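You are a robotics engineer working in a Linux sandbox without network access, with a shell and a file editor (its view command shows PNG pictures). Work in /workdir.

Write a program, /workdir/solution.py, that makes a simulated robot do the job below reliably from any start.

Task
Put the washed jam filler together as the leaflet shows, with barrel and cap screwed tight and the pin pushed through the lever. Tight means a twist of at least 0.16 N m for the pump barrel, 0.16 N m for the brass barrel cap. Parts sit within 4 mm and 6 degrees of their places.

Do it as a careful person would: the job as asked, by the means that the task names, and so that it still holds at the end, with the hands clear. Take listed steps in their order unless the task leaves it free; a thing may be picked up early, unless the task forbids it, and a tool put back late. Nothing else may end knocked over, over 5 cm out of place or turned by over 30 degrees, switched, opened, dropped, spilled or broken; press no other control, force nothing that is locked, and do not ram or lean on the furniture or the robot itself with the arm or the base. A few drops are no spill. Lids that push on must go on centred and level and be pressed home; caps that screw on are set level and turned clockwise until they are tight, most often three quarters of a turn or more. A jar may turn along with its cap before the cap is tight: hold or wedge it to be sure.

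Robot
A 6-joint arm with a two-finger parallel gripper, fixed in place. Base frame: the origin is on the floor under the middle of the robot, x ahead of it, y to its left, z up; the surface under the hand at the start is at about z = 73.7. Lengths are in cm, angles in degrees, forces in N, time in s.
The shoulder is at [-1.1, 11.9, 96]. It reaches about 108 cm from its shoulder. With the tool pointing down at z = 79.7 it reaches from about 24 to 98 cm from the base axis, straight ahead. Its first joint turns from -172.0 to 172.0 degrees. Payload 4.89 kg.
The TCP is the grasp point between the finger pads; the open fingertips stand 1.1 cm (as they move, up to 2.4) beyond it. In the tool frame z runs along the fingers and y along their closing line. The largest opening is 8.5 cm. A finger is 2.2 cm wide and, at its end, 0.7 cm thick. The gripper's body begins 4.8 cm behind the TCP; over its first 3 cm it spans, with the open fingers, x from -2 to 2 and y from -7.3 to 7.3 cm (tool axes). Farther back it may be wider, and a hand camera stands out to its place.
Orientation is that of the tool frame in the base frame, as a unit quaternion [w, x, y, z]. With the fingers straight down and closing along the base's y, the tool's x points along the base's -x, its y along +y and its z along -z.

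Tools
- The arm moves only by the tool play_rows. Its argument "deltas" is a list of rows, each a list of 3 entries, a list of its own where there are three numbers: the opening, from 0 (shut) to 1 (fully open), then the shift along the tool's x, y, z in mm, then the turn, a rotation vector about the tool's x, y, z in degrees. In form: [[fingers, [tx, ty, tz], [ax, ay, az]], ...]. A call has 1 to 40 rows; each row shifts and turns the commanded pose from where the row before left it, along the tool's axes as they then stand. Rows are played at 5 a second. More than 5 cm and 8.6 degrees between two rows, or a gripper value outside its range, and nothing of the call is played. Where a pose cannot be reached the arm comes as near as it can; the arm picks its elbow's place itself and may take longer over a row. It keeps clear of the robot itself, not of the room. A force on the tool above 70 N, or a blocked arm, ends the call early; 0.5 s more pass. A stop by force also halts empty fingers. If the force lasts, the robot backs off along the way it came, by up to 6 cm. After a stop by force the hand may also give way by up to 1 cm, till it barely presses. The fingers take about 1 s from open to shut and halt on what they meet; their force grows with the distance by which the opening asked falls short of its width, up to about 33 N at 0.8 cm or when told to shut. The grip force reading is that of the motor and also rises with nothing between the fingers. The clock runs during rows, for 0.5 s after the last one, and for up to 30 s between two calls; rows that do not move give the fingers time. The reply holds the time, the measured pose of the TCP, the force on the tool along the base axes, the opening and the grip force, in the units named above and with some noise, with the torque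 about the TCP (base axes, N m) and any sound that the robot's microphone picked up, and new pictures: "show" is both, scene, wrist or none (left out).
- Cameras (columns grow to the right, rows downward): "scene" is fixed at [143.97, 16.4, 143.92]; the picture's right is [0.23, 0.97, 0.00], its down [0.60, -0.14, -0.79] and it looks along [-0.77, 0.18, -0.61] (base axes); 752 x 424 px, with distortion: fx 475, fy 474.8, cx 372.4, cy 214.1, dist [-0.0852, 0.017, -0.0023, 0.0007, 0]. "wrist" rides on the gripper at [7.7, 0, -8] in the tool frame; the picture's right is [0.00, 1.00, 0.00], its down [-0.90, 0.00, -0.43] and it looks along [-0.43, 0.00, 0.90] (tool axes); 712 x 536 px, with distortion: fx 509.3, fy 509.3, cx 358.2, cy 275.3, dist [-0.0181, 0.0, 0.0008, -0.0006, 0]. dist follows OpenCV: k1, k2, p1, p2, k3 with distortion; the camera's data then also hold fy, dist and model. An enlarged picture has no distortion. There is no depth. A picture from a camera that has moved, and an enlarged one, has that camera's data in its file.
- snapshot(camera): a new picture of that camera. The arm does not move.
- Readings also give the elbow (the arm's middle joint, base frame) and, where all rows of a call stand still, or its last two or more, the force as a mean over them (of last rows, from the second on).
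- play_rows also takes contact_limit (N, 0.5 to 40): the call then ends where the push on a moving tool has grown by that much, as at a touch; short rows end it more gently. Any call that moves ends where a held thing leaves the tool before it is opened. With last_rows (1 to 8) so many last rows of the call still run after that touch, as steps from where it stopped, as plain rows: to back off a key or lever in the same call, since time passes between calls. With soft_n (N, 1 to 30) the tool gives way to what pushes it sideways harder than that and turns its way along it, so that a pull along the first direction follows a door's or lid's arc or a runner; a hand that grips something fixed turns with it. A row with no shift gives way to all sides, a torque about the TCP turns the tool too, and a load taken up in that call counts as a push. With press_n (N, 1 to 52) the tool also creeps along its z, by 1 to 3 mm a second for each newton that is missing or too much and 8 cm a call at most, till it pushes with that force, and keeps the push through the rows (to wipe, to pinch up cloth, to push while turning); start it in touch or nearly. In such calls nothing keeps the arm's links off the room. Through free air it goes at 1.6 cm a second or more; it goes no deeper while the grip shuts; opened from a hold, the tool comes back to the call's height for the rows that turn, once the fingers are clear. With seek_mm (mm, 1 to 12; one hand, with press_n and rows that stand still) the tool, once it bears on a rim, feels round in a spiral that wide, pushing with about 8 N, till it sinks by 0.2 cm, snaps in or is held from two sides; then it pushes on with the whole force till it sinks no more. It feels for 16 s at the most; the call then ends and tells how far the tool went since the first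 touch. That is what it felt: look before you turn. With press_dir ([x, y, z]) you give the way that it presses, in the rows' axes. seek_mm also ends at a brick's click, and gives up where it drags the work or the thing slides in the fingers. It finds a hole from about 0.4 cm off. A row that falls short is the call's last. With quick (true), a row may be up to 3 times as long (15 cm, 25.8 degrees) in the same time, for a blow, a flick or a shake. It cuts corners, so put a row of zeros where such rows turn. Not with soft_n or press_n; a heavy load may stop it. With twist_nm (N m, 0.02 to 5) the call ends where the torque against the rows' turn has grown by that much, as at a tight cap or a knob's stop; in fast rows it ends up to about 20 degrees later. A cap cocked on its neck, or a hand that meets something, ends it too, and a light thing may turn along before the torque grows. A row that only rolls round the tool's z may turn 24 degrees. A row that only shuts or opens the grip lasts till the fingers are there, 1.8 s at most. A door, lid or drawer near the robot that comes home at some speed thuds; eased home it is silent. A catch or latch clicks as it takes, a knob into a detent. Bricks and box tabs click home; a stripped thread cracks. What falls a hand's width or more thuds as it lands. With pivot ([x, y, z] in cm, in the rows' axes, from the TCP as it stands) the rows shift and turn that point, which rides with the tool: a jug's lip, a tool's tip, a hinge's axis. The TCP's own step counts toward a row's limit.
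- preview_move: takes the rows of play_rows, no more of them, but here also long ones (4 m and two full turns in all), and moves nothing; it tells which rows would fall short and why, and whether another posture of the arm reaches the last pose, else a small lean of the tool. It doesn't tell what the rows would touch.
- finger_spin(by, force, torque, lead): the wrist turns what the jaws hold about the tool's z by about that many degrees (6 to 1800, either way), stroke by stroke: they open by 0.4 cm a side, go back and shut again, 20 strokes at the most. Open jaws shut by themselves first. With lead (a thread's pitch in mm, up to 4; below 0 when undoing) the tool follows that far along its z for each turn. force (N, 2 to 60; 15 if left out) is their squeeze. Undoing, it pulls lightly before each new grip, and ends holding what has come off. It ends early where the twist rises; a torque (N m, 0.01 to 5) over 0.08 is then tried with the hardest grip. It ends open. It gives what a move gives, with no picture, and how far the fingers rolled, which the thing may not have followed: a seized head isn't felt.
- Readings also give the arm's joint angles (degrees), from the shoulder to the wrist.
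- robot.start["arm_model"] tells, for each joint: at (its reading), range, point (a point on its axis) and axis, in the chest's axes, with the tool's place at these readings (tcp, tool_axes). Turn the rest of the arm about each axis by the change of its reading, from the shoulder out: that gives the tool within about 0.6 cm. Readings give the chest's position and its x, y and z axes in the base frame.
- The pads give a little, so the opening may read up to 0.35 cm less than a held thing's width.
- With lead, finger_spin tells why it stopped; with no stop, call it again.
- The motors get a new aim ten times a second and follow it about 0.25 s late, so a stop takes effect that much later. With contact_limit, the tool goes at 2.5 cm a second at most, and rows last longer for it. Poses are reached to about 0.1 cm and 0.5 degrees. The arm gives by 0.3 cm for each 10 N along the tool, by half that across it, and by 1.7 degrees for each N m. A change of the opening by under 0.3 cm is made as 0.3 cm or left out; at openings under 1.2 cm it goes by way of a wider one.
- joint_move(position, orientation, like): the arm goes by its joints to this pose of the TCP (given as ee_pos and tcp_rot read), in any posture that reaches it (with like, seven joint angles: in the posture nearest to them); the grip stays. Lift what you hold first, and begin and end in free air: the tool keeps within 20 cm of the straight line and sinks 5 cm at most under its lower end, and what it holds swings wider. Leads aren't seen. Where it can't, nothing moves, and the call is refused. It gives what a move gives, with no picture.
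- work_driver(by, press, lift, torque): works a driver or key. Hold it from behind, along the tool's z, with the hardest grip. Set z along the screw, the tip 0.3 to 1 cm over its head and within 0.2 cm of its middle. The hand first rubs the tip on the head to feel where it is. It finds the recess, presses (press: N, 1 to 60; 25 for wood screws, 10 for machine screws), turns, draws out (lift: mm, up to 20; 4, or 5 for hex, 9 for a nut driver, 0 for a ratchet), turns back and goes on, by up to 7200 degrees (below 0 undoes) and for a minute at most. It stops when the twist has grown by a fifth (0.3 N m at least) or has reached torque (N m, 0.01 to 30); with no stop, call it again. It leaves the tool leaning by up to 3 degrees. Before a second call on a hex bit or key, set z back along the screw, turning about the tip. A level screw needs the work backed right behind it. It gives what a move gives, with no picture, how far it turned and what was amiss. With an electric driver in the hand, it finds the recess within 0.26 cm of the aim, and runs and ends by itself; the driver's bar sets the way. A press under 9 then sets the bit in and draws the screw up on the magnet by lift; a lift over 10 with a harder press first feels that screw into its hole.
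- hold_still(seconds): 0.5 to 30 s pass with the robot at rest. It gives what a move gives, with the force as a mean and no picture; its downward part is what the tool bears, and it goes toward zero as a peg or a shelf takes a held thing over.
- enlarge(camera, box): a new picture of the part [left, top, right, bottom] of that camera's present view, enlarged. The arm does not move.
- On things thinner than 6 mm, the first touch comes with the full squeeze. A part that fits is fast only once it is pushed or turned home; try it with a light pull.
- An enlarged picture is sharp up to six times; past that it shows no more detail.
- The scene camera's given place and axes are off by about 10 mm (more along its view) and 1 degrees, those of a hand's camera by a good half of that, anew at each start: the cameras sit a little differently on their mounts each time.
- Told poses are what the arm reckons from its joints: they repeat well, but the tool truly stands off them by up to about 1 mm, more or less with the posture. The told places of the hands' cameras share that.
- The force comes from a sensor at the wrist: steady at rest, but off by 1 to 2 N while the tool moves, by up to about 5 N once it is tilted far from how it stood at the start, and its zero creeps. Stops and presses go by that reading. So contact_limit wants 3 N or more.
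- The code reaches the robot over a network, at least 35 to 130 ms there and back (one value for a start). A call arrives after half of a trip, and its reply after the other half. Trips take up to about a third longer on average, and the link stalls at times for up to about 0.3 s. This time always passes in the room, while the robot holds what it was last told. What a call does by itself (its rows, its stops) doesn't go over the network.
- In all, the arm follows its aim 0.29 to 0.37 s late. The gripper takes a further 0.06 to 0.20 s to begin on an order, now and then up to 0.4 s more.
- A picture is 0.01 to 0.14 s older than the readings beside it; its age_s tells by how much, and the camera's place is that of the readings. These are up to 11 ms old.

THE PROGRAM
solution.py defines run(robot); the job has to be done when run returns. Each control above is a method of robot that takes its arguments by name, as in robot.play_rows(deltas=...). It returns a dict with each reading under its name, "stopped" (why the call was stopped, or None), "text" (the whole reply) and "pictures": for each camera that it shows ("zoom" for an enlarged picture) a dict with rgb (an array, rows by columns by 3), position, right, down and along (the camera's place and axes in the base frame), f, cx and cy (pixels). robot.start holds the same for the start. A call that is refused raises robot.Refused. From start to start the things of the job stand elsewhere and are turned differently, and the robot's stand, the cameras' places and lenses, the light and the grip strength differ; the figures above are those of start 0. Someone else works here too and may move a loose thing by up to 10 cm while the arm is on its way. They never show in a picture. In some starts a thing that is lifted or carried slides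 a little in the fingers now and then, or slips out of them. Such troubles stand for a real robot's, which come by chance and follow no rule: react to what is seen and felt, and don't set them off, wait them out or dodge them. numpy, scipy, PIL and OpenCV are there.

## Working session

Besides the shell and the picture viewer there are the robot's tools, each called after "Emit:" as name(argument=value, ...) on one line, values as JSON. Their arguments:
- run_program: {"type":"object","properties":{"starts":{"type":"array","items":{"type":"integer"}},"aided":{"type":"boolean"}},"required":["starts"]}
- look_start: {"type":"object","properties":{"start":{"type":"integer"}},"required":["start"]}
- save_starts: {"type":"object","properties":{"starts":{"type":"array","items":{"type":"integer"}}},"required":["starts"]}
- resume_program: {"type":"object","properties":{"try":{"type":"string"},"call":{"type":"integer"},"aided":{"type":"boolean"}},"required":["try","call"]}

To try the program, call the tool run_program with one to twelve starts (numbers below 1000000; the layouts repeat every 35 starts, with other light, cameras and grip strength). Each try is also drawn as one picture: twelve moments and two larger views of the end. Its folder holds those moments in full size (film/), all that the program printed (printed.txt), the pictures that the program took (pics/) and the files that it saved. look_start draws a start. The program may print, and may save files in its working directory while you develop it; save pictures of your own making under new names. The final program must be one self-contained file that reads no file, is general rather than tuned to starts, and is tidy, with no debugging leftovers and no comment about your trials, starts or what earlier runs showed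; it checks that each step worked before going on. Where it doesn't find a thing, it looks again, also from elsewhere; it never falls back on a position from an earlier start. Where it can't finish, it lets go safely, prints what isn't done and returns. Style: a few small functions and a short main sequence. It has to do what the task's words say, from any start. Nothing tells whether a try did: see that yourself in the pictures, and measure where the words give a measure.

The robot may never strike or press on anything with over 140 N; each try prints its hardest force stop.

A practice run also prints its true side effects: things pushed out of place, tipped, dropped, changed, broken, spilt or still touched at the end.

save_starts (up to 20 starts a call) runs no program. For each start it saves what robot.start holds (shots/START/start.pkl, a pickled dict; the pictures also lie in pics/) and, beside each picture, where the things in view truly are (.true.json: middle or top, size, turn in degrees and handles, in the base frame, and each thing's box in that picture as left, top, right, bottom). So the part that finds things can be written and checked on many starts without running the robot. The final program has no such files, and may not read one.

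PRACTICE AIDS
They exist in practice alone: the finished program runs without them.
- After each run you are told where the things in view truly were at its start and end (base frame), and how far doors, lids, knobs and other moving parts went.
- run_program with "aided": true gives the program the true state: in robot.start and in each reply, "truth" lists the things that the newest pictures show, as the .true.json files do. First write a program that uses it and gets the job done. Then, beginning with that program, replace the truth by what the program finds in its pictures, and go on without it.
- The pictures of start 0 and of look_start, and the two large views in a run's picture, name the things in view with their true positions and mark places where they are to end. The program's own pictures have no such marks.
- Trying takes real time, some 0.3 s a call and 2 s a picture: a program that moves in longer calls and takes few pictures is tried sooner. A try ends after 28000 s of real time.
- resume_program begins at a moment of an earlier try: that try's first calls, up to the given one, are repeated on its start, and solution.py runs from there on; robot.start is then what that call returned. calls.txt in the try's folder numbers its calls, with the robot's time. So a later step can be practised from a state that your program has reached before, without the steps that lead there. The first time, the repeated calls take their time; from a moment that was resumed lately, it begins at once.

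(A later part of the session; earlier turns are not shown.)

```bash
cd /workdir && cat src/a_geometry.py src/b_models.py
```

```text
"""Puts the jam filler together. Lengths are in cm, angles in degrees, forces in N.

Every part has a small solid model. The models are fitted to the edges in the cameras' pictures to
tell where a part lies or how it sits in the fingers, and they keep the arm's moves clear.
"""
import collections
import copy
import functools
import itertools

import cv2
import numpy as np
from scipy.spatial.transform import Rotation

X, Y, Z = np.eye(3)


class Failed(Exception):
    """A step did not work out."""


class BaseMoved(Failed):
    """The base is not where it was last seen."""


# ---------------------------------------------------------------- poses

def unit(v):
    return np.asarray(v, float) / (np.linalg.norm(v, axis=-1, keepdims=True) + 1e-12)


def pose(rotation=np.eye(3), place=(0, 0, 0)):
    T = np.eye(4)
    T[:3, :3], T[:3, 3] = rotation, place
    return T


def shift(*place):
    return pose(place=np.hstack(place))


def turn(axis, degrees, about=(0, 0, 0)):
    R = cv2.Rodrigues(unit(axis) * np.radians(degrees))[0]
    return pose(R, about - R @ about)


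def inv(T):
    return pose(T[:3, :3].T, -T[:3, :3].T @ T[:3, 3])


def apply(T, points):
    return np.asarray(points) @ T[:3, :3].T + T[:3, 3]


def rotvec(T):
    return Rotation.from_matrix(T[:3, :3]).as_rotvec()


def angle(a, b):
    return float(np.degrees(np.arccos(np.clip(unit(a) @ unit(b), -1, 1))))


def apart(A, B):
    """Distance and angle between two poses."""
    cosine = (np.sum(A[:3, :3] * B[:3, :3]) - 1) / 2
    return np.linalg.norm(A[:3, 3] - B[:3, 3]), np.degrees(np.arccos(np.clip(cosine, -1, 1)))


def heading(degrees):
    return np.array([np.cos(np.radians(degrees)), np.sin(np.radians(degrees)), 0])


def frame(place, z, y):
    """The pose with this z axis and a y axis as near to y as can be."""
    x = unit(np.cross(y, z))
    return pose(np.c_[x, np.cross(unit(z), x), unit(z)], place)


def swing(a, b, about=(0, 0, 0)):
    """The least turn that takes direction a to direction b."""
    return turn(np.cross(a, b) + 1e-9 * np.cross(a, [1, 2, 3]), angle(a, b), about)


def upright(T):
    return swing(T[:3, 2], Z, T[:3, 3]) @ T


def between(A, B, step, step_degrees):
    """Poses on the straight way from A (left out) to B."""
    length, degrees = apart(A, B)
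    count, axis = int(max(length / step, degrees / step_degrees)) + 1, rotvec(inv(A) @ B)
    return [shift((B - A)[:3, 3] * k) @ A @ turn(axis, degrees * k) for k in np.arange(1, count + 1) / count]


# ---------------------------------------------------------------- solids

class Solid:
    """A profile of (radius, height) points, anticlockwise, swept round a point or a rectangle."""

    def __init__(self, profile, colour, half=(0, 0), at=np.eye(4), drawn=True):
        self.profile, self.half = np.array(profile, float), np.array(half, float)
        self.colour, self.at, self.back, self.drawn = colour, at, inv(at), drawn
        self.sides = np.roll(self.profile, -1, 0) - self.profile
        self.normals = unit(self.sides[:, ::-1] * [1, -1])
        low, high = self.profile.min(0), self.profile.max(0)
        self.middle = apply(at, [0, 0, (low[1] + high[1]) / 2])
        self.radius = np.hypot(np.linalg.norm(half) + high[0], (high[1] - low[1]) / 2)

    def _field(self):
        """The signed distance to the profile, as a table with its first cell and cell size."""
        cell = max(0.02, np.ptp(self.profile, axis=0).max() / 400)
        low = np.array([0, self.profile[:, 1].min()]) - 0.5
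        corners = np.where((self.profile[:, :1] == 0) & [True, False], -1, self.profile)
        inside = np.zeros(((self.profile.max(0) + 0.5 - low) / cell).astype(int)[::-1], np.uint8)
        cv2.fillPoly(inside, [np.round((corners - low) / cell).astype(np.int32)], 1)
        depth = np.maximum(cv2.distanceTransform(inside, cv2.DIST_L2, 5) - 1, 0)
        return (cv2.distanceTransform(1 - inside, cv2.DIST_L2, 5) - depth) * cell, low, cell

    def distance(self, points):
        table, low, cell = self._field
        p = apply(self.back, points)
        out = np.maximum(np.abs(p[:, :2]) - self.half, 0)
        r, z = (np.hypot(out[:, 0], out[:, 1]) - low[0]) / cell, (p[:, 2] - low[1]) / cell
        i, j = np.minimum(r, table.shape[1] - 1), np.clip(z, 0, table.shape[0] - 1)
        near = table[(j + 0.5).astype(int), (i + 0.5).astype(int)]
        beyond = np.hypot(r - i, z - j) * cell
        return np.where(beyond > 0, np.sqrt(near ** 2 + beyond * (beyond + 1)), near)

    def ring(self, radius, spacing):
        """Points of the swept outline at this radius, and their outward directions."""
        count = max(4, 4 * round(2 * np.pi * radius / spacing / 4))
        a = (np.arange(count) + 0.5) * 2 * np.pi / count
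        outward = np.c_[np.cos(a), np.sin(a)]
        feet, outward = [np.sign(outward) * self.half], [outward]
        for k, sign in itertools.product((0, 1), (-1, 1)):
            count = round(2 * self.half[1 - k] / spacing)
            along = ((np.arange(count) + 0.5) / max(count, 1) * 2 - 1)[:, None] * np.eye(2)[1 - k]
            feet.append((along + sign * np.eye(2)[k]) * self.half)
            outward.append(np.tile(sign * np.eye(2)[k], (count, 1)))
        return np.vstack(feet) + radius * np.vstack(outward), np.vstack(outward)

    @functools.lru_cache(256)
    def skin(self, spacing, start=0.0):
        """Points all over the surface, and their normals."""
        points, normals = [np.zeros((0, 3))], [np.zeros((0, 3))]
        for corner, side, normal in zip(self.profile, self.sides, self.normals):
            count = int(np.ceil(np.linalg.norm(side) / spacing - start))
            for r, z in corner + np.outer((np.arange(count) + start) / max(count, 1), side):
                if r > 0:
                    xy, out = self.ring(r, spacing)
                    points.append(np.c_[xy, np.full(len(xy), z)])
                    normals.append(np.c_[out * normal[0], np.full(len(xy), normal[1])])
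            if (corner[0] == 0) != (corner[0] + side[0] == 0):
                x, y = np.meshgrid(*[np.linspace(-h, h, int(2 * h / spacing) + 3)[1:-1] for h in self.half])
                points.append(np.c_[x.ravel(), y.ravel(), np.full(x.size, corner[1])])
                normals.append(np.tile([0, 0, normal[1]], (x.size, 1)))
        return apply(self.at, np.vstack(points)), np.vstack(normals) @ self.at[:3, :3].T

    @functools.lru_cache(256)
    def _rims(self, spacing):
        """Per point of the profile's swept corners: place, tangent, both normals, sharpness."""
        rows = []
        for (r, z), after, before in zip(self.profile, self.normals, np.roll(self.normals, 1, 0)):
            if r > 0:
                xy, out = self.ring(r, spacing if self.half.any() else min(spacing, r * 0.6))
                one = np.ones(len(xy))
                row = np.c_[xy, z * one, -out[:, 1], out[:, 0], 0 * one, out * before[0], before[1] * one,
                            out * after[0], after[1] * one, (before @ after < 0.8) * one]
                rows.append(row[4:] if self.half.any() and r < spacing else row)
        return np.split(np.vstack(rows), [3, 6, 9, 12], axis=1)

    def edges(self, eye, spacing):
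        """Points and tangents of the creases and outlines that face the eye."""
        eye = apply(self.back, eye)
        p, tangent, before, after, sharp = self._rims(spacing)
        one, other = np.sum((eye - p) * before, 1) > 0, np.sum((eye - p) * after, 1) > 0
        keep = (one != other) | (one & (sharp[:, 0] > 0))
        points, tangents = [p[keep]], [tangent[keep]]
        feet = {(a * self.half[0], b * self.half[1]) for a in (-1, 1) for b in (-1, 1)}
        for corner, side, normal in zip(self.profile, self.sides, self.normals):
            count = round(np.hypot(*side) / spacing)
            if count == 0 or abs(normal[0]) < 0.1 or corner[0] == 0:
                continue
            r, z = (corner + np.outer((np.arange(count) + 0.5) / count, side)).T
            for foot, sign in itertools.product(feet, (-1, 1)):
                ex, ey = eye[:2] - foot
                cosine = (corner @ normal - eye[2] * normal[1]) / (normal[0] * np.hypot(ex, ey) + 1e-9)
                if abs(cosine) < 1:
                    a = np.arctan2(ey, ex) + sign * np.arccos(cosine)
                    out = np.array([np.cos(a), np.sin(a)])
                    if min(out * foot) >= 0:
                        points.append(np.column_stack([foot + r[:, None] * out, z]))
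                        tangents.append(np.tile(unit([*(out * side[0]), side[1]]), (count, 1)))
        return apply(self.at, np.vstack(points)), np.vstack(tangents) @ self.at[:3, :3].T


def rod(outline, colour, **more):
    """A turned solid without a bore."""
    return Solid([(0, outline[0][1]), *outline, (0, outline[-1][1])], colour, **more)


def tube(inner, outer, low, high, colour, **more):
    return Solid([(inner, low), (outer, low), (outer, high), (inner, high)], colour, **more)


def block(xs, ys, zs, colour, bevel=0.0, at=np.eye(4), drawn=True):
    r, low, high = bevel or 0.03, min(zs), max(zs)
    arc = [(r * np.cos(a), r - r * np.sin(a)) for a in np.radians([90, 60, 30, 0])] if bevel else [(r, 0)]
    return rod([(a, low + b) for a, b in arc] + [(a, high - b) for a, b in arc[::-1]], colour, drawn=drawn,
               half=(np.ptp(xs) / 2 - r, np.ptp(ys) / 2 - r), at=at @ shift(np.mean(xs), np.mean(ys), 0))


class Shape:
    """Solids that are fixed to each other."""

    def __init__(self, *solids):
        self.solids = solids
        points = self.points(1.0)
        self.middle = (points.min(0) + points.max(0)) / 2
        self.radius = np.linalg.norm(points - self.middle, axis=1).max()

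    @functools.lru_cache(128)
    def points(self, spacing):
        return np.vstack([solid.skin(spacing)[0] for solid in self.solids])

    def distance(self, points):
        return np.min([solid.distance(points) for solid in self.solids], axis=0)

    def hides(self, points, eye):
        """Which points lie behind this shape as seen from the eye."""
        ray = unit(eye - points)
        nearest = np.sum((self.middle - points) * ray, 1)
        chord = self.radius ** 2 - np.sum((points + ray * nearest[:, None] - self.middle) ** 2, 1)
        half = np.sqrt(np.maximum(chord, 0))
        gone = np.maximum(nearest - half, 0.08)
        end = np.minimum(nearest + half, np.linalg.norm(eye - points, axis=1))
        hidden, live = np.zeros(len(points), bool), np.flatnonzero(gone < end)
        while len(live):
            d = self.distance(points[live] + ray[live] * gone[live, None])
            hidden[live] = d < -0.015
            gone[live] += np.maximum(d, np.clip(gone[live] * 0.3, 0.06, 0.25))
            live = live[~hidden[live] & (gone[live] < end[live])]
        return hidden

    def edges(self, eye, spacing):
        found = [solid.edges(eye, spacing) for solid in self.solids if solid.drawn]
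        points, tangents = (np.vstack(column) for column in zip(*found))
        seen = ~self.hides(points, eye)
        return points[seen], tangents[seen]


# ---------------------------------------------------------------- the things of the job

def wire_ring(radius, height, wire):
    around = np.radians(np.arange(0, 360, 30))
    return Solid(np.c_[radius + wire * np.cos(around), height + wire * np.sin(around)], "steel")


# Places on the base, whose origin is on the table under the barrel's axis.
PORT = shift(0, -5.7, 4.52) @ turn(X, 90)
FORK = shift(-7.5, 0, 17.1) @ turn(X, 90)
SOCKET = shift(0, 9.51, 0)
TRAY = shift(0, -10.11, 1.1)

TABLE_HALF, TABLE_HEIGHT = np.array([60, 31]), 73.7
TABLE = Shape(block((-60, 60), (-31, 31), (-3, 0), "wood"))
BASE = Shape(
    block((-10.02, 5.98), (-14.18, 13.53), (0.1, 1.09), "steel", 0.15),
    block((-2.98, 2.98), (-3.47, 12.49), (1.09, 5.89), "steel", 0.15),
    Solid([(0.85, 5.89), (1.96, 5.89), (1.96, 6.93), (1.8, 7.09), (0.95, 7.09), (0.85, 6.99)], "steel"),
    Solid([(1.75, 5.89), (2.4, 5.89), (2.4, 7.34), (1.9, 7.34), (1.75, 7.19)], "steel", at=SOCKET),
    Solid([(0.63, -2.23), (1.26, -2.23), (1.26, 0), (0.78, 0), (0.63, -0.15)], "steel", at=PORT),
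    tube(0.04, 0.37, 0, 0.32, "black", half=(2.9, 3.7), at=TRAY),
    block((-8.69, -6.31), (-1.14, 1.14), (1.09, 16.15), "steel", 0.15),
    block((-8.69, -8.45), (-0.55, 0.55), (16.15, 17.39), "steel"),
    tube(0.42, 1.19, 0.55, 1.15, "steel", at=FORK),
    tube(0.42, 1.19, -1.15, -0.55, "steel", at=FORK))
RACK = Shape(
    block((-10, 10), (-8.5, 8.5), (0, 0.5), "green", 0.12),
    *[block((x - a, x + a), (y - b, y + b), (0.5, top), "green") for x, y, a, b, top in [
        (-5.6, 6.0, 0.25, 0.8, 2.5), (2.0, 6.0, 0.25, 0.8, 2.5), (-4.05, -1.35, 0.78, 0.25, 2.7),
        (-4.05, -5.35, 1.3, 0.25, 2.1), (5.55, 1.1, 1.05, 0.25, 2.3), (5.55, -5.95, 0.88, 0.25, 2.6)]])
STAND = Shape(rod([(4.5, 0), (4.5, 0.5), (2.2, 0.5), (2.2, 1.5), (1.83, 1.5), (1.83, 0.5)], "green"))
BOARD = shift(0, -9.65, 0.55) @ turn(X, 60)
LEAFLET = Shape(
    block((-21, 21), (0, 30.1), (-0.4, 0), "white", at=BOARD),
    block((-21, 21), (-9, 9.65), (0, 0.3), "white"),
    block((-14, 14), (1, 18), (0, 4), "white", at=shift(0, 9.65, 0) @ turn(X, 104), drawn=False))

PAN = Shape(rod([(0.5, 0), (0.5, 1.8), (0.3, 1.8), (0.3, 0.24)], "black", half=(2.28, 3.09)))
NOZZLE = Shape(rod([(0.48, 0), (0.59, 0.11), (0.59, 2.2), (1.14, 2.2), (1.14, 4.02), (0.43, 4.25),
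                    (0.43, 8.6), (0.26, 9.6)], "steel"))
VALVE = Shape(rod([(0.72, 0), (0.8, 0.08), (0.8, 1.2), (1.21, 1.2), (1.21, 1.5), (1.05, 1.7), (0.6, 1.7),
                   (0.6, 3.1), (0.5, 3.2)], "red"))
SPRING = Shape(wire_ring(1.59, 3.5, 0.11), tube(1.52, 1.66, 0, 3.33, "steel"))
BARREL = Shape(Solid([(2.1, 0), (2.45, 0), (2.45, 5.96), (2.28, 5.96), (2.28, 7), (2.1, 7)], "steel"))
PISTON = Shape(rod([(1.85, 0), (1.95, 0.1), (1.95, 0.68)], "white"), rod([(1.95, 0.68), (1.95, 0.98)], "black"),
               rod([(1.95, 0.98), (1.95, 1.55)], "white"), rod([(0.6, 1.55), (0.6, 5.6), (0.5, 5.7)], "steel"))
CAP = Shape(Solid([(2.35, 0), (2.78, 0), (2.78, 1.6), (2.66, 1.71), (0.65, 1.71), (0.65, 1.1), (2.35, 1.1)], "yellow"))
LEVER = Shape(tube(0.42, 0.9, -0.5, 0.5, "steel", at=turn(X, 90)),
              block((-0.59, 0.59), (-0.48, 0.48), (0.75, 10.55), "steel"),
              rod([(0.87, 10.55), (1.03, 15.0), (0.72, 15.5)], "black"))
PIN = Shape(rod([(0.16, 0), (0.28, 0.18), (0.28, 3.02)], "steel"),
            rod([(0.7, 3.02), (0.8, 3.12), (0.8, 5.22), (0.65, 5.38)], "blue"))
HOPPER = Shape(Solid([(1.3, 0), (1.69, 0), (1.69, 1.36), (2.4, 1.36), (2.4, 3.4), (5.2, 6.8), (5.2, 12), (4.9, 12),
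                      (4.9, 6.9), (1.3, 3.4)], "white"))
LID = Shape(rod([(4.8, 0), (4.8, 0.62), (5.4, 0.62), (5.4, 0.93)], "yellow"),
            rod([(1.05, 0.93), (1.05, 3.1), (0.85, 3.3)], "black"))


# The plate that the arm stands on and the mast behind it, in the robot's frame.
PEDESTAL = Shape(block((-12, 17), (-21, 15), (70, 81), "black"), rod([(2.5, 81), (2.5, 170)], "black", at=shift(-6.3, -15.4, 0)))


def blanket(height):
    """The space over the table in which things may stand that have not been seen yet."""
    return Shape(block((-58, 58), (-29, 29), (0, height), "wood"))


def fingertip(gap):
    """How far the fingertips stand beyond the TCP at this opening."""
    return np.sqrt(32.5 - (gap / 2 - 0.55) ** 2) - 3.36


@functools.lru_cache(128)
def fingers(gap):
    y, tip, solids = gap / 2, fingertip(gap), []
    knee, hinge = np.array([0, y + 1.9, tip - 4.5]), np.array([0, 6.1, -6.3 - 0.36 * gap])
    for side in (np.eye(4), turn(Z, 180)):
        solids += [block((-1.1, 1.1), (y, y + 0.73), (tip - 3.7, tip), "black", at=side),
                   block((-0.8, 0.8), (y + 0.7, y + 1.42), (tip - 3.7, tip - 0.55), "black", at=side, drawn=False),
                   block((-1.95, 1.95), (y + 0.1, y + 1.5), (tip - 5.6, tip - 3.65), "black", at=side, drawn=False),
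                   block((-1.4, 1.4), (-0.75, 0.75), (-0.7, np.linalg.norm(hinge - knee) + 0.7), "black",
                         at=side @ frame(knee, hinge - knee, Y), drawn=False)]
    return Shape(*solids)


PALM = Shape(block((-2, 2), (-4.2, 4.2), (-9, -4.8), "black"),
             block((-3, 3), (-3.8, 3.8), (-10, -6.8), "black"),
             rod([(4, -20), (4, -8.5)], "black"),
             block((-5.8, -3), (-1.8, 1.8), (-12, -7.2), "black"),
             block((3, 10.6), (-1.9, 1.9), (-11.8, -7.2), "black"))
```

```bash
cd /workdir && cat src/c_vision.py src/d_arm.py
```

```text
# ---------------------------------------------------------------- pictures

COLOURS = ["steel", "white", "black", "red", "blue", "yellow", "green", "wood", "ground"]
FAINT, RECOGNISED, SURE = 0.14, 0.33, 0.52  # degrees of likeness


class Body:
    """A shape at a pose, in the room or in the tool's frame, and how sure that pose is."""

    def __init__(self, shape, T, doubt=(1, 1, 1, 5, 5, 5), on_tool=False):
        self.shape, self.on_tool, self.likeness = shape, on_tool, 1.0
        self.expect(T, doubt)

    def expect(self, T, doubt):
        self.T, self.prior, self.doubt = T, T, np.r_[doubt[:3], np.radians(doubt[3:])]

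    @property
    def middle(self):
        return apply(self.T, self.shape.middle)


def ramp(values, zero, one):
    return np.clip((values - zero) / (one - zero), 0, 1)


class View:
    """A picture. Its camera is a Body: the true place of the lens against the told one."""

    def __init__(self, picture, camera, tool, gap):
        axes = Rotation.from_matrix(np.c_[picture["right"], picture["down"], picture["along"]])
        self.told, self.camera, self.tool = pose(axes.as_matrix(), picture["position"]), camera, tool
        self.f, self.centre, self.rgb = picture["f"], np.array([picture["cx"], picture["cy"]]), picture["rgb"]
        self.size = np.array(self.rgb.shape[1::-1])
        self.hand = [Body(fingers(round(gap, 1)), np.eye(4), on_tool=True)]
        if "dist" in picture:
            lens = np.array([[self.f, 0, picture["cx"]], [0, self.f, picture["cy"]], [0, 0, 1]])
            self.rgb = cv2.undistort(self.rgb, lens, np.array(picture["dist"]))

    def to_lens(self, body=None):
        room = inv(self.told @ self.camera.T)
        return room if body is None else room @ self.tool @ body.T if body.on_tool else room @ body.T

    def pixels(self, points):
        return points[..., :2] / np.maximum(points[..., 2:], 0.5) * self.f + self.centre

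    def shows(self, point, border=0):
        pixel = self.pixels(apply(self.to_lens(), point))
        return np.all((pixel > border) & (pixel < self.size - border), axis=-1)

    def slopes(self):
        lab = cv2.GaussianBlur(cv2.cvtColor(self.rgb.astype(np.float32) / 255, cv2.COLOR_RGB2Lab), (0, 0), 1.0)
        return cv2.Sobel(lab, -1, 1, 0, scale=1 / 8), cv2.Sobel(lab, -1, 0, 1, scale=1 / 8)

    def colours(self):
        """How much each pixel looks like each of COLOURS (0 to 255), judged against the wood."""
        rgb = cv2.GaussianBlur(self.rgb.astype(np.float32), (0, 0), 0.8)
        warm, gold = np.moveaxis(-np.diff(np.log(rgb + 8), axis=2), 2, 0)
        wood = (warm > 0.1) & (warm < 0.6) & (gold > 0.3) & (gold < 0.9) & (rgb[..., 0] > 90)
        enough = wood.mean() > 0.05
        tint = (warm + gold) / (np.median((warm + gold)[wood]) if enough else 0.8)
        light = rgb.max(2) / (np.median(rgb[wood, 0]) if enough else 190)
        blue = ramp(gold, -0.08, -0.3) * ramp(warm, 0, -0.2)
        green = ramp(warm, -0.08, -0.25) * ramp(gold, 0, 0.15)
        red = ramp(warm - gold, 0.25, 0.55)
        yellow = ramp(gold - 0.6 * warm, 0.38, 0.58) * (1 - green)
        black = ramp(light, 0.55, 0.3) * (1 - green) * (1 - blue) * ramp(tint, 1.2, 0.8)
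        steel = ramp(tint, 0.85, 0.5) * (1 - green) * (1 - blue) * ramp(light, 0.15, 0.35)
        white = ramp(tint, 0.75, 0.45) * (1 - green) * (1 - blue) * ramp(light, 0.5, 0.85)
        wood = ramp(tint, 0.5, 0.8) * (1 - yellow) * (1 - red) * (1 - black) * (1 - green)
        return (np.dstack([steel, white, black, red, blue, yellow, green, wood, green + wood]) * 255).astype(np.uint8)

    def lines(self):
        """How strong an edge each pixel has in each of eight directions (0 to 255)."""
        gx, gy = self.slopes
        doubled = np.sum(gy * gy - gx * gx, 2) - 2j * np.sum(gx * gy, 2)
        size = np.sqrt(np.abs(doubled))
        strength = size ** 2 / (size ** 2 + 4) * 255
        return np.dstack([ramp((doubled * np.exp(-0.25j * np.pi * k)).real / (size ** 2 + 1e-6), 0.5, 0.9) * strength
                          for k in range(8)]).astype(np.uint8)

    def covered(self, bodies):
        """A mask of the pixels that these bodies take up."""
        mask = np.zeros(self.size[::-1], np.uint8)
        for body in bodies:
            for solid in body.shape.solids:
                outline = self.pixels(apply(self.to_lens(body), solid.skin(1.0)[0]))
                cv2.fillConvexPoly(mask, cv2.convexHull(outline.astype(np.int32)), 1)
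        return mask

    def uncovered(self, bodies):
        """A mask of the pixels that show neither the fingers nor one of these bodies."""
        return cv2.erode(1 - self.covered(self.hand + bodies), np.ones((7, 7)), borderValue=0)


# ---------------------------------------------------------------- fitting shapes to edges

class Sighting:
    """A body's visible edge points in a view, each with the picture's edges across from it."""

    def __init__(self, body, view, reach, others=()):
        self.body, self.view = body, view
        lens = view.to_lens(body)
        points, tangents = body.shape.edges(inv(lens)[:3, 3], np.clip(round(body.shape.radius / 25, 2), 0.12, 0.4))
        seen = apply(lens, points)
        keep = np.all((view.pixels(seen) > 4) & (view.pixels(seen) < view.size - 5), axis=1) & (seen[:, 2] > 2)
        for other in [*view.hand, *others]:
            if other.shape is not body.shape:
                back = inv(view.to_lens(other))
                keep[keep] = ~other.shape.hides(apply(back, seen[keep]), back[:3, 3])
        self.points, pixels = points[keep], view.pixels(seen[keep])
        self.normals = unit(view.pixels(apply(lens, (points + 0.01 * tangents)[keep])) - pixels)[:, ::-1] * [1, -1]
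        self.scale = view.f / np.median(seen[keep, 2]) if keep.any() else 1
        self.owner, self.place, self.strength = np.zeros((3, 0), int)
        if keep.any():
            self._scan(pixels, int(reach * self.scale + 4))

    def _scan(self, pixels, width):
        grid = (pixels[:, None] + self.normals[:, None] * np.arange(-width, width + 1)[:, None]).astype(np.float32)
        gx, gy = (cv2.remap(slope, grid, None, cv2.INTER_LINEAR) for slope in self.view.slopes)
        across = np.linalg.norm(gx * self.normals[:, :1, None] + gy * self.normals[:, 1:, None], axis=2)
        before, peak, after = across[:, :-2], across[:, 1:-1], across[:, 2:]
        at = np.nonzero((peak > before) & (peak >= after) & (peak > 0.3))
        fraction = 0.5 * (before - after)[at] / (before - 2 * peak + after)[at]
        squareness = peak[at] ** 2 / np.sum(gx ** 2 + gy ** 2, 2)[:, 1:-1][at]
        self.owner = at[0]
        self.place = np.sum(pixels * self.normals, 1)[at[0]] + at[1] + 1 - width + fraction
        self.strength = peak[at] / (peak[at] + 2) * squareness ** 6

    def match(self, tolerance):
        """The points in the lens's frame, their miss in pixels, and how well an edge backs each."""
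        seen = apply(self.view.to_lens(self.body), self.points)
        miss = self.place - np.sum(self.view.pixels(seen) * self.normals, 1)[self.owner]
        weight = self.strength * np.exp(-0.5 * (miss / np.hypot(tolerance * self.scale, 0.8)) ** 2)
        total = np.bincount(self.owner, weight, len(seen))
        return seen, np.bincount(self.owner, weight * miss, len(seen)) / (total + 1e-9), total / (total + 0.25)


def adjust(sightings, free, tolerance):
    """One least-squares step of the free bodies and cameras toward the edges."""
    rows, misses = [], []
    for k, body in enumerate(free):
        rows.append(np.zeros((6, len(free), 6)))
        rows[-1][:, k] = np.kron(np.eye(2), body.T[:3, :3]) / body.doubt[:, None]
        misses.append(np.r_[(body.prior - body.T)[:3, 3], rotvec(body.prior @ inv(body.T))] / body.doubt)
    for s in sightings:
        seen, miss, backing = s.match(tolerance)
        weight = np.sqrt(backing / max(1, len(seen) / 150)) / np.hypot(0.03 * s.scale, 1)
        pull = np.c_[s.normals, -np.sum(s.normals * seen[:, :2], 1) / seen[:, 2]] * (weight * s.view.f / seen[:, 2])[:, None]
        rows.append(np.zeros((len(seen), len(free), 6)))
        misses.append(miss * weight)
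        if s.body in free:
            own = pull @ s.view.to_lens(s.body)[:3, :3]
            rows[-1][:, free.index(s.body)] = np.c_[own, np.cross(s.points, own)]
        if s.view.camera in free:
            rows[-1][:, free.index(s.view.camera)] = -np.c_[pull, np.cross(seen, pull)]
    J = np.vstack(rows).reshape(-1, 6 * len(free))
    for body, step in zip(free, np.linalg.solve(J.T @ J, J.T @ np.concatenate(misses)).reshape(-1, 6)):
        body.T = body.T @ pose(cv2.Rodrigues(step[3:])[0], step[:3])


def sight(bodies, views, reach, others):
    return [Sighting(body, view, reach, others) for body in bodies for view in views
            if body.on_tool or view.shows(apply(body.T, body.shape.points(2.0))).any()]


def support(sightings):
    """The share of the edge points that the pictures bear out."""
    backing = np.concatenate([np.zeros(8)] + [s.match(0.03)[2] for s in sightings])
    return float(np.mean(ramp(backing, 0.2, 0.55)))


def fit(bodies, views, reaches=(0.5, 0.2, 0.08), others=(), free=None):
    """Moves the bodies onto their edges, looking ever less far. Returns the support."""
    for reach in reaches:
        sightings = sight(bodies, views, reach, others)
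        for share in (0.5, 0.5, 0.35, 0.25, 0.18, 0.18):
            adjust(sightings, bodies if free is None else free, reach * share)
    return support(sightings)


def colour_match(body, views, others=()):
    """How far the body's visible surface has its colours in the pictures. Steel may mirror the table."""
    spacing, found = round(body.shape.radius / 7, 2), [np.full(1, 0.4)]
    for view, solid in itertools.product(views, [s for s in body.shape.solids if s.drawn]):
        lens, (points, normals) = view.to_lens(body), solid.skin(spacing, 0.5)
        to_eye, up = unit(inv(lens)[:3, 3] - points), view.to_lens()[:3, 2] @ lens[:3, :3]
        facing = np.sum(to_eye * normals, 1)
        mirrors_table = (2 * facing * (normals @ up) < to_eye @ up) & (solid.colour == "steel")
        seen = apply(lens, points)
        keep = (facing > 0.4) & np.all((view.pixels(seen) > 0) & (view.pixels(seen) < view.size - 1), axis=1)
        for other in {body, *view.hand, *others} if keep.any() else ():
            back = inv(view.to_lens(other))
            keep[keep] = ~other.shape.hides(apply(back, seen[keep]), back[:3, 3])
        u, v = np.round(view.pixels(seen[keep])).astype(int).T
        colours = view.colours[v, u] / 255
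        found.append(np.maximum(colours[:, COLOURS.index(solid.colour)], 0.4 * colours[:, -1] * mirrors_table[keep]))
    return float(np.mean(np.concatenate(found)))


def likeness(body, views, others=()):
    """From 0 to 1, how much the pictures look as if the body were there."""
    return support(sight([body], views, 0.1, others)) * min(1, 0.25 + 1.5 * colour_match(body, views, others))


# ---------------------------------------------------------------- searching for a shape

class Template:
    """A resting shape seen from above: coloured spots, spots of ground round it, and edges."""

    def __init__(self, shape, rest):
        eye, spots = apply(inv(rest), [0.1, 0.2, 300]), []
        for solid in (s for s in shape.solids if s.drawn):
            points, normals = solid.skin(round(min(shape.radius / 14, 0.6), 2), 0.1)
            points = (points - 0.15 * normals)[(normals @ rest[2, :3] > -0.1) & ~shape.hides(points + 0.05 * normals, eye)]
            spots.append(np.c_[apply(rest, points), np.full(len(points), COLOURS.index(solid.colour))])
        outline = cv2.convexHull(apply(rest, shape.points(0.5))[:, :2].astype(np.float32))[:, 0]
        ways = np.array([heading(a)[:2] for a in range(15, 360, 30)])
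        reach = np.max(outline @ ways.T, axis=0) + 0.5 + shape.radius / 8
        halo = ways * np.min(reach / np.maximum(ways @ ways.T, 1e-3), axis=1)[:, None]
        around = COLOURS.index("wood" if shape.solids[0].colour == "green" else "ground")
        self.spots, self.halo = self.thin(np.vstack(spots), 26), np.c_[halo, np.zeros(12), np.full(12, around)]
        points, tangents = shape.edges(eye, round(shape.radius / 20, 2))
        edges = np.c_[apply(rest, points), apply(rest, points + 0.1 * tangents)]
        self.edges = self.thin(edges[np.abs(tangents @ rest[2, :3]) < 0.95], 70)

    @staticmethod
    def thin(rows, count):
        """So many rows whose points lie far from each other."""
        chosen, gaps = [], np.full(len(rows), np.inf)
        for _ in range(count):
            chosen.append(rows[np.argmax(gaps)])
            gaps = np.minimum(gaps, np.linalg.norm(rows[:, :3] - chosen[-1][:3], axis=1))
        return np.array(chosen)

    def likely(self, places, views, masks):
        """Those places round which the pictures show the most of the shape's colours."""
        colours, found, seen = np.unique(self.spots[:, 3]).astype(int), 0, 0.2
        middles = places + np.mean(self.spots[:, 2]) * Z
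        for view, mask in zip(views, masks):
            u, v = np.clip(view.pixels(apply(view.to_lens(), middles)), 0, view.size - 1).astype(int).T
            found += cv2.blur(view.colours[..., colours].max(2) * mask, (15, 15))[v, u] * mask[v, u].astype(float)
            seen += mask[v, u]
        return places[np.argsort(-found / seen)[:3000]]

    def score(self, guesses, views, masks, tolerance=None):
        """Scores rows of (x, y, z, yaw) by colour, by the ground round them and, given a tolerance, by edges."""
        sums, counts = np.zeros((2, 3, len(guesses)))
        for view, mask in zip(views, masks):
            inside = np.flatnonzero(view.shows(guesses[:, :3], -60))
            probes = [(view.colours, *self._project(spots[:, :3], guesses[inside], view), spots[:, 3])
                      for spots in (self.spots, self.halo)]
            if tolerance and len(inside):
                start, end = (self._project(p, guesses[inside], view) for p in np.hsplit(self.edges, 2))
                width = int(tolerance * view.f / np.linalg.norm(guesses[inside[0], :3] - view.told[:3, 3])) | 1
                probes.append((cv2.dilate(view.lines, np.ones((width, width))), *start,
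                               np.round(np.arctan2(*(end - start)[::-1]) * 8 / np.pi) % 8))
            for k, (picture, *index) in enumerate(probes):
                u, v, layer = (values.astype(int) for values in index)
                sums[k, inside] += np.mean(picture[v, u, layer] * mask[v, u], 1)
                counts[k, inside] += np.mean(mask[v, u], 1)
        return [0.7, 0.3, 1] @ (sums / 255 / (counts + 0.15))

    @staticmethod
    def _project(points, guesses, view):
        lens, (x, y, z) = view.to_lens(), points.T
        terms = np.c_[np.cos(guesses[:, 3]), np.sin(guesses[:, 3]), np.ones(len(guesses))].astype(np.float32)
        places = apply(lens, guesses[:, :3]).astype(np.float32)
        u, v, depth = (terms @ np.array([a * x + b * y, b * x - a * y, c * z], np.float32) + places[:, k:k + 1]
                       for k, (a, b, c) in enumerate(lens[:3, :3]))
        scale = np.float32(view.f) / np.maximum(depth, 1)
        return np.array([np.clip(w * scale + float(c + 0.5), 0, int(n - 1)) for w, c, n in zip((u, v), view.centre, view.size)])


def best_spread(guesses, scores, cell, each, count):
    """The best guesses, at most so many in each square cell."""
    order = np.argsort(-scores)[:60 * count]
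    key = np.floor(guesses[order, :2] / cell) @ [1, 1000]
    grouped = np.argsort(key, kind="stable")
    rank = np.arange(len(key)) - np.searchsorted(key[grouped], key[grouped])
    return guesses[order[np.sort(grouped[rank < each])[:count]]]


def search(shape, rest, views, masks, ground, lifts=(0,), round_=False, count=4):
    """Likely poses of a resting shape, from coarse to fine. ground(step) gives the places to try."""
    template, step = Template(shape, rest), max(0.5, shape.radius / 8)
    yaw_step = 0 if round_ else 2 * np.pi / np.clip(round(6 * shape.radius / step), 16, 36)
    places = template.likely(ground(step) + np.median(lifts) * Z, views, masks)
    yaws = np.arange(0, 6.28, yaw_step or 7)
    guesses = np.c_[np.repeat(places, len(yaws), 0), np.tile(yaws, len(places))]
    scores = np.concatenate([template.score(chunk, views, masks) for chunk in np.array_split(guesses, 1 + len(guesses) // 8000)])
    guesses = best_spread(guesses, scores, 6 * step, 3 if round_ else 20, 400)
    cell = np.array([step, step, np.ptp(lifts), yaw_step])
    while cell[0] > 0.2:
        cell /= 2
        guesses = (guesses[:, None] + list(itertools.product(*[{-size / 2, size / 2} for size in cell]))).reshape(-1, 4)
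        guesses = best_spread(guesses, template.score(guesses, views, masks, cell[0]), 3, 40, 300)
    found = []
    while len(guesses) and len(found) < count:
        found += [shift(guesses[0, :3]) @ turn(Z, np.degrees(guesses[0, 3]) + flip) @ rest
                  for flip in ([0] if round_ else [0, 180])]
        gaps = guesses - guesses[0]
        guesses = guesses[(np.hypot(gaps[:, 0], gaps[:, 1]) > 1.2) | (np.cos(2 * gaps[:, 3]) < 0.3)]
    return found


def resting(shape, T):
    """This attitude of the shape, set down on z = 0 with its middle over the origin."""
    return shift(-apply(T, shape.middle)[:2], -apply(T, shape.points(0.3))[:, 2].min()) @ T


def plan_of(views, masks, height):
    """Maps of a level plane, a cm to the pixel: how far any picture shows bare ground there, and where one looks."""
    x, y = np.meshgrid(*[np.arange(-160.0, 161)] * 2)
    bare, seen = 0, 0
    for view, mask in zip(views, masks):
        pixels = view.pixels(apply(view.to_lens(), np.dstack([x, y, 0 * x + height]))).astype(np.float32)
        mask = cv2.remap(mask, pixels, None, cv2.INTER_NEAREST)
        bare = np.maximum(bare, mask * cv2.remap(view.colours[..., -1] / 255, pixels, None, cv2.INTER_LINEAR))
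        seen = np.maximum(seen, mask)
    return bare ** 2, seen


def best_rectangle(plan, size, height, border=0):
    """The pose of a rectangle that has the most of the map inside, and the least in a border round it."""
    found = []
    for yaw in range(180):
        turned = cv2.warpAffine(plan, cv2.getRotationMatrix2D((160, 160), yaw, 1), plan.shape)
        inner, outer = (cv2.boxFilter(turned, -1, tuple(np.add(size, 2 * more)), normalize=False) for more in (0, border))
        _, score, _, place = cv2.minMaxLoc(3 * inner - 2 * outer)
        found.append((score, yaw, place))
    _, yaw, place = max(found)
    return turn(Z, yaw) @ shift(place[0] - 160.5, place[1] - 160.5, height)


def find_table(views, height):
    bare, seen = plan_of(views, [view.uncovered([]) for view in views], height)
    return best_rectangle(bare - 0.15 * seen, 2 * TABLE_HALF, height)


# ---------------------------------------------------------------- the arm

SHOULDER = np.array([6.0, 0, 96])
UPPER_ARM, FOREARM, WRIST_SIDE, WRIST, HAND = 42.5, 39.2, 13.4, 10.0, 24.22
JOINT_RANGES = np.array([[-165, 165], [-90, 108], [14, 160], [-60, 268], [20, 160], [-171, 171]])
RISE = np.array([0, -1, 0, -1, 0, 0])  # raises the arm and keeps the tool's attitude
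CIRCLE = np.array([heading(a)[:2] for a in range(0, 360, 20)])
OPEN = 8.5
GIVE = 0.04  # cm for each newton of a press


def joints_for(T):
    """The joint angles that put the tool at this pose with the elbow up, or None."""
    z = T[:3, 2]
    centre = T[:3, 3] - HAND * z - SHOULDER
    if np.hypot(*centre[:2]) < 20:
        return None
    q1 = np.arctan2(centre[1], centre[0]) - np.arcsin(WRIST_SIDE / np.hypot(*centre[:2]))
    plane = np.array([[np.cos(q1), np.sin(q1), 0], [-np.sin(q1), np.cos(q1), 0], Z])
    (x, y, z), centre = T[:3, :3].T @ plane.T, plane @ centre
    link = unit([-z[2], 0, z[0]])
    out, _, up = centre - WRIST * link
    cosine = (out ** 2 + up ** 2 - UPPER_ARM ** 2 - FOREARM ** 2) / (2 * UPPER_ARM * FOREARM)
    q3 = np.arccos(np.clip(cosine, -1, 1))
    q2 = np.arctan2(out, up) - np.arctan2(FOREARM * np.sin(q3), UPPER_ARM + FOREARM * cosine)
    q = np.degrees([q1, q2, q3, q2 + q3 + np.arctan2(link[2], link[0]), np.arccos(np.clip(z[1], -1, 1)),
                    np.arctan2(y @ link, -x @ link)])
    return q if np.all((q > JOINT_RANGES[:, 0]) & (q < JOINT_RANGES[:, 1])) else None


def arm_at(joints):
    """The tool's pose, and balls (x, y, z, radius) that enclose the arm's links and its elbow's drum."""
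    q1, q2, q3, q4, q5, q6 = np.radians(joints)
    out, side, pitch = heading(joints[0]), heading(joints[0] + 90), q2 + q3 - q4
    link, down = out * np.cos(pitch) - Z * np.sin(pitch), -out * np.sin(pitch) - Z * np.cos(pitch)
    z, across = side * np.cos(q5) + down * np.sin(q5), side * np.sin(q5) - down * np.cos(q5)
    elbow = SHOULDER + UPPER_ARM * (out * np.sin(q2) + Z * np.cos(q2))
    wrist = elbow + FOREARM * (out * np.sin(q2 + q3) + Z * np.cos(q2 + q3))
    centre = wrist + WRIST_SIDE * side + WRIST * link
    links = [(SHOULDER + 13.8 * side, elbow + 13.8 * side, 5.3, 16), (elbow + 0.7 * side, wrist + 0.7 * side, 4.4, 15),
             (wrist - 2 * side, wrist + WRIST_SIDE * side, 5, 6), (centre - 12 * link, centre, 5, 5),
             (centre - 2 * z, centre + 5 * z, 4.8, 3)]
    rim = elbow + 7.5 * CIRCLE @ [out, Z]
    balls = np.vstack([balls_on(np.linspace(a, b, count), radius) for a, b, radius, count in links]
                      + [balls_on(rim + offset * side, 2.6) for offset in range(-4, 21, 3)])
    axes = [across * np.sin(q6) - link * np.cos(q6), across * np.cos(q6) + link * np.sin(q6), z]
    return pose(np.transpose(axes), centre + HAND * z), balls


def balls_on(points, radius):
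    return np.c_[points, np.full(len(points), radius)]


@functools.lru_cache(128)
def hand_balls(gap):
    return np.vstack([balls_on(PALM.points(1.5), 0.7)] + [
        balls_on(solid.skin(0.4)[0], 0) if solid.drawn else balls_on(solid.skin(0.8)[0], 0.1)
        for solid in fingers(gap).solids])


def within_ranges(joints):
    return np.clip(joints, *(JOINT_RANGES + [-3, 3]).T)


def ladder(joints):
    """This posture and ever higher ones: straight up as far as the arm reaches, then by the shoulder."""
    T, rungs = arm_at(joints)[0], [joints]
    for height in (3, 7, 12, 18, 25, 33, 42):
        higher = joints_for(shift(height * Z) @ T)
        rungs.append(within_ranges(rungs[-1] + 5 * RISE) if higher is None else higher)
    return rungs


def joint_way(a, b, step):
    """Joint angles from a (left out) to b, so that no point of the hand goes farther than step at a time."""
    poses = [arm_at(q)[0] for q in np.linspace(a, b, 7)]
    length, degrees = 6 * np.max([apart(*pair) for pair in zip(poses, poses[1:])], axis=0)
    return list(np.linspace(a, b, int(max(length, degrees * 0.53) / step) + 2)[1:])


class Arm:
    """The robot's controls, and its latest readings."""

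    def __init__(self, robot):
        self.robot, self.opening, self.preload = robot, robot.start["finger_gap"], np.zeros(3)
        self.read(robot.start)

    def read(self, reply):
        w, x, y, z = reply["tcp_rot"]
        self.T = pose(Rotation.from_quat([x, y, z, w]).as_matrix(), reply["ee_pos"])
        self.joints = np.delete(reply["joint angles"], 2)
        self.gap, self.force, self.torque = reply["finger_gap"], np.array(reply["force"]), np.array(reply["torque"])
        return reply

    @property
    def aim(self):
        """The commanded pose: after a press it lies deeper than the tool."""
        return shift(self.preload) @ self.T

    def follow(self, poses, **options):
        """Plays the poses as rows. Returns why the arm stopped early, or None."""
        for first in range(0, len(poses), 40):
            chunk = poses[first:first + 40]
            steps = [inv(a) @ b for a, b in zip([self.aim] + chunk, chunk)]
            rows = [[float(np.clip(self.opening / OPEN, 0, 1)), (10 * step[:3, 3]).tolist(),
                     np.degrees(rotvec(step)).tolist()] for step in steps]
            stopped = self.read(self.robot.play_rows(deltas=rows, **options))["stopped"]
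            self.preload = np.zeros(3)
            if stopped:
                return stopped
        return None

    def line(self, goal, step=2.0, **options):
        return self.follow(between(self.T, goal, step, 6) + [goal], **options)

    def feel(self, goal, step=0.5, limit=5):
        """Goes slowly and straight to the goal. Returns whether a touch ended the move."""
        return bool(self.line(goal, step, contact_limit=limit))

    def press(self, way, force, **options):
        self.follow([self.aim] * 8, press_n=force, press_dir=(way @ self.T[:3, :3]).tolist(), **options)
        self.preload = GIVE * force * way

    def grip(self, opening):
        if abs(opening - self.opening) > 0.1:
            self.opening, preload = opening, self.preload
            self.follow([self.aim] * 3)
            self.preload = preload

    def rest(self):
        self.read(self.robot.hold_still(seconds=1))

    def picture(self, camera, box=None):
        height, width = self.robot.start["pictures"][camera]["rgb"].shape[:2]
        return self.robot.enlarge(camera=camera, box=box or [0, 0, width, height])["pictures"]["zoom"]
```

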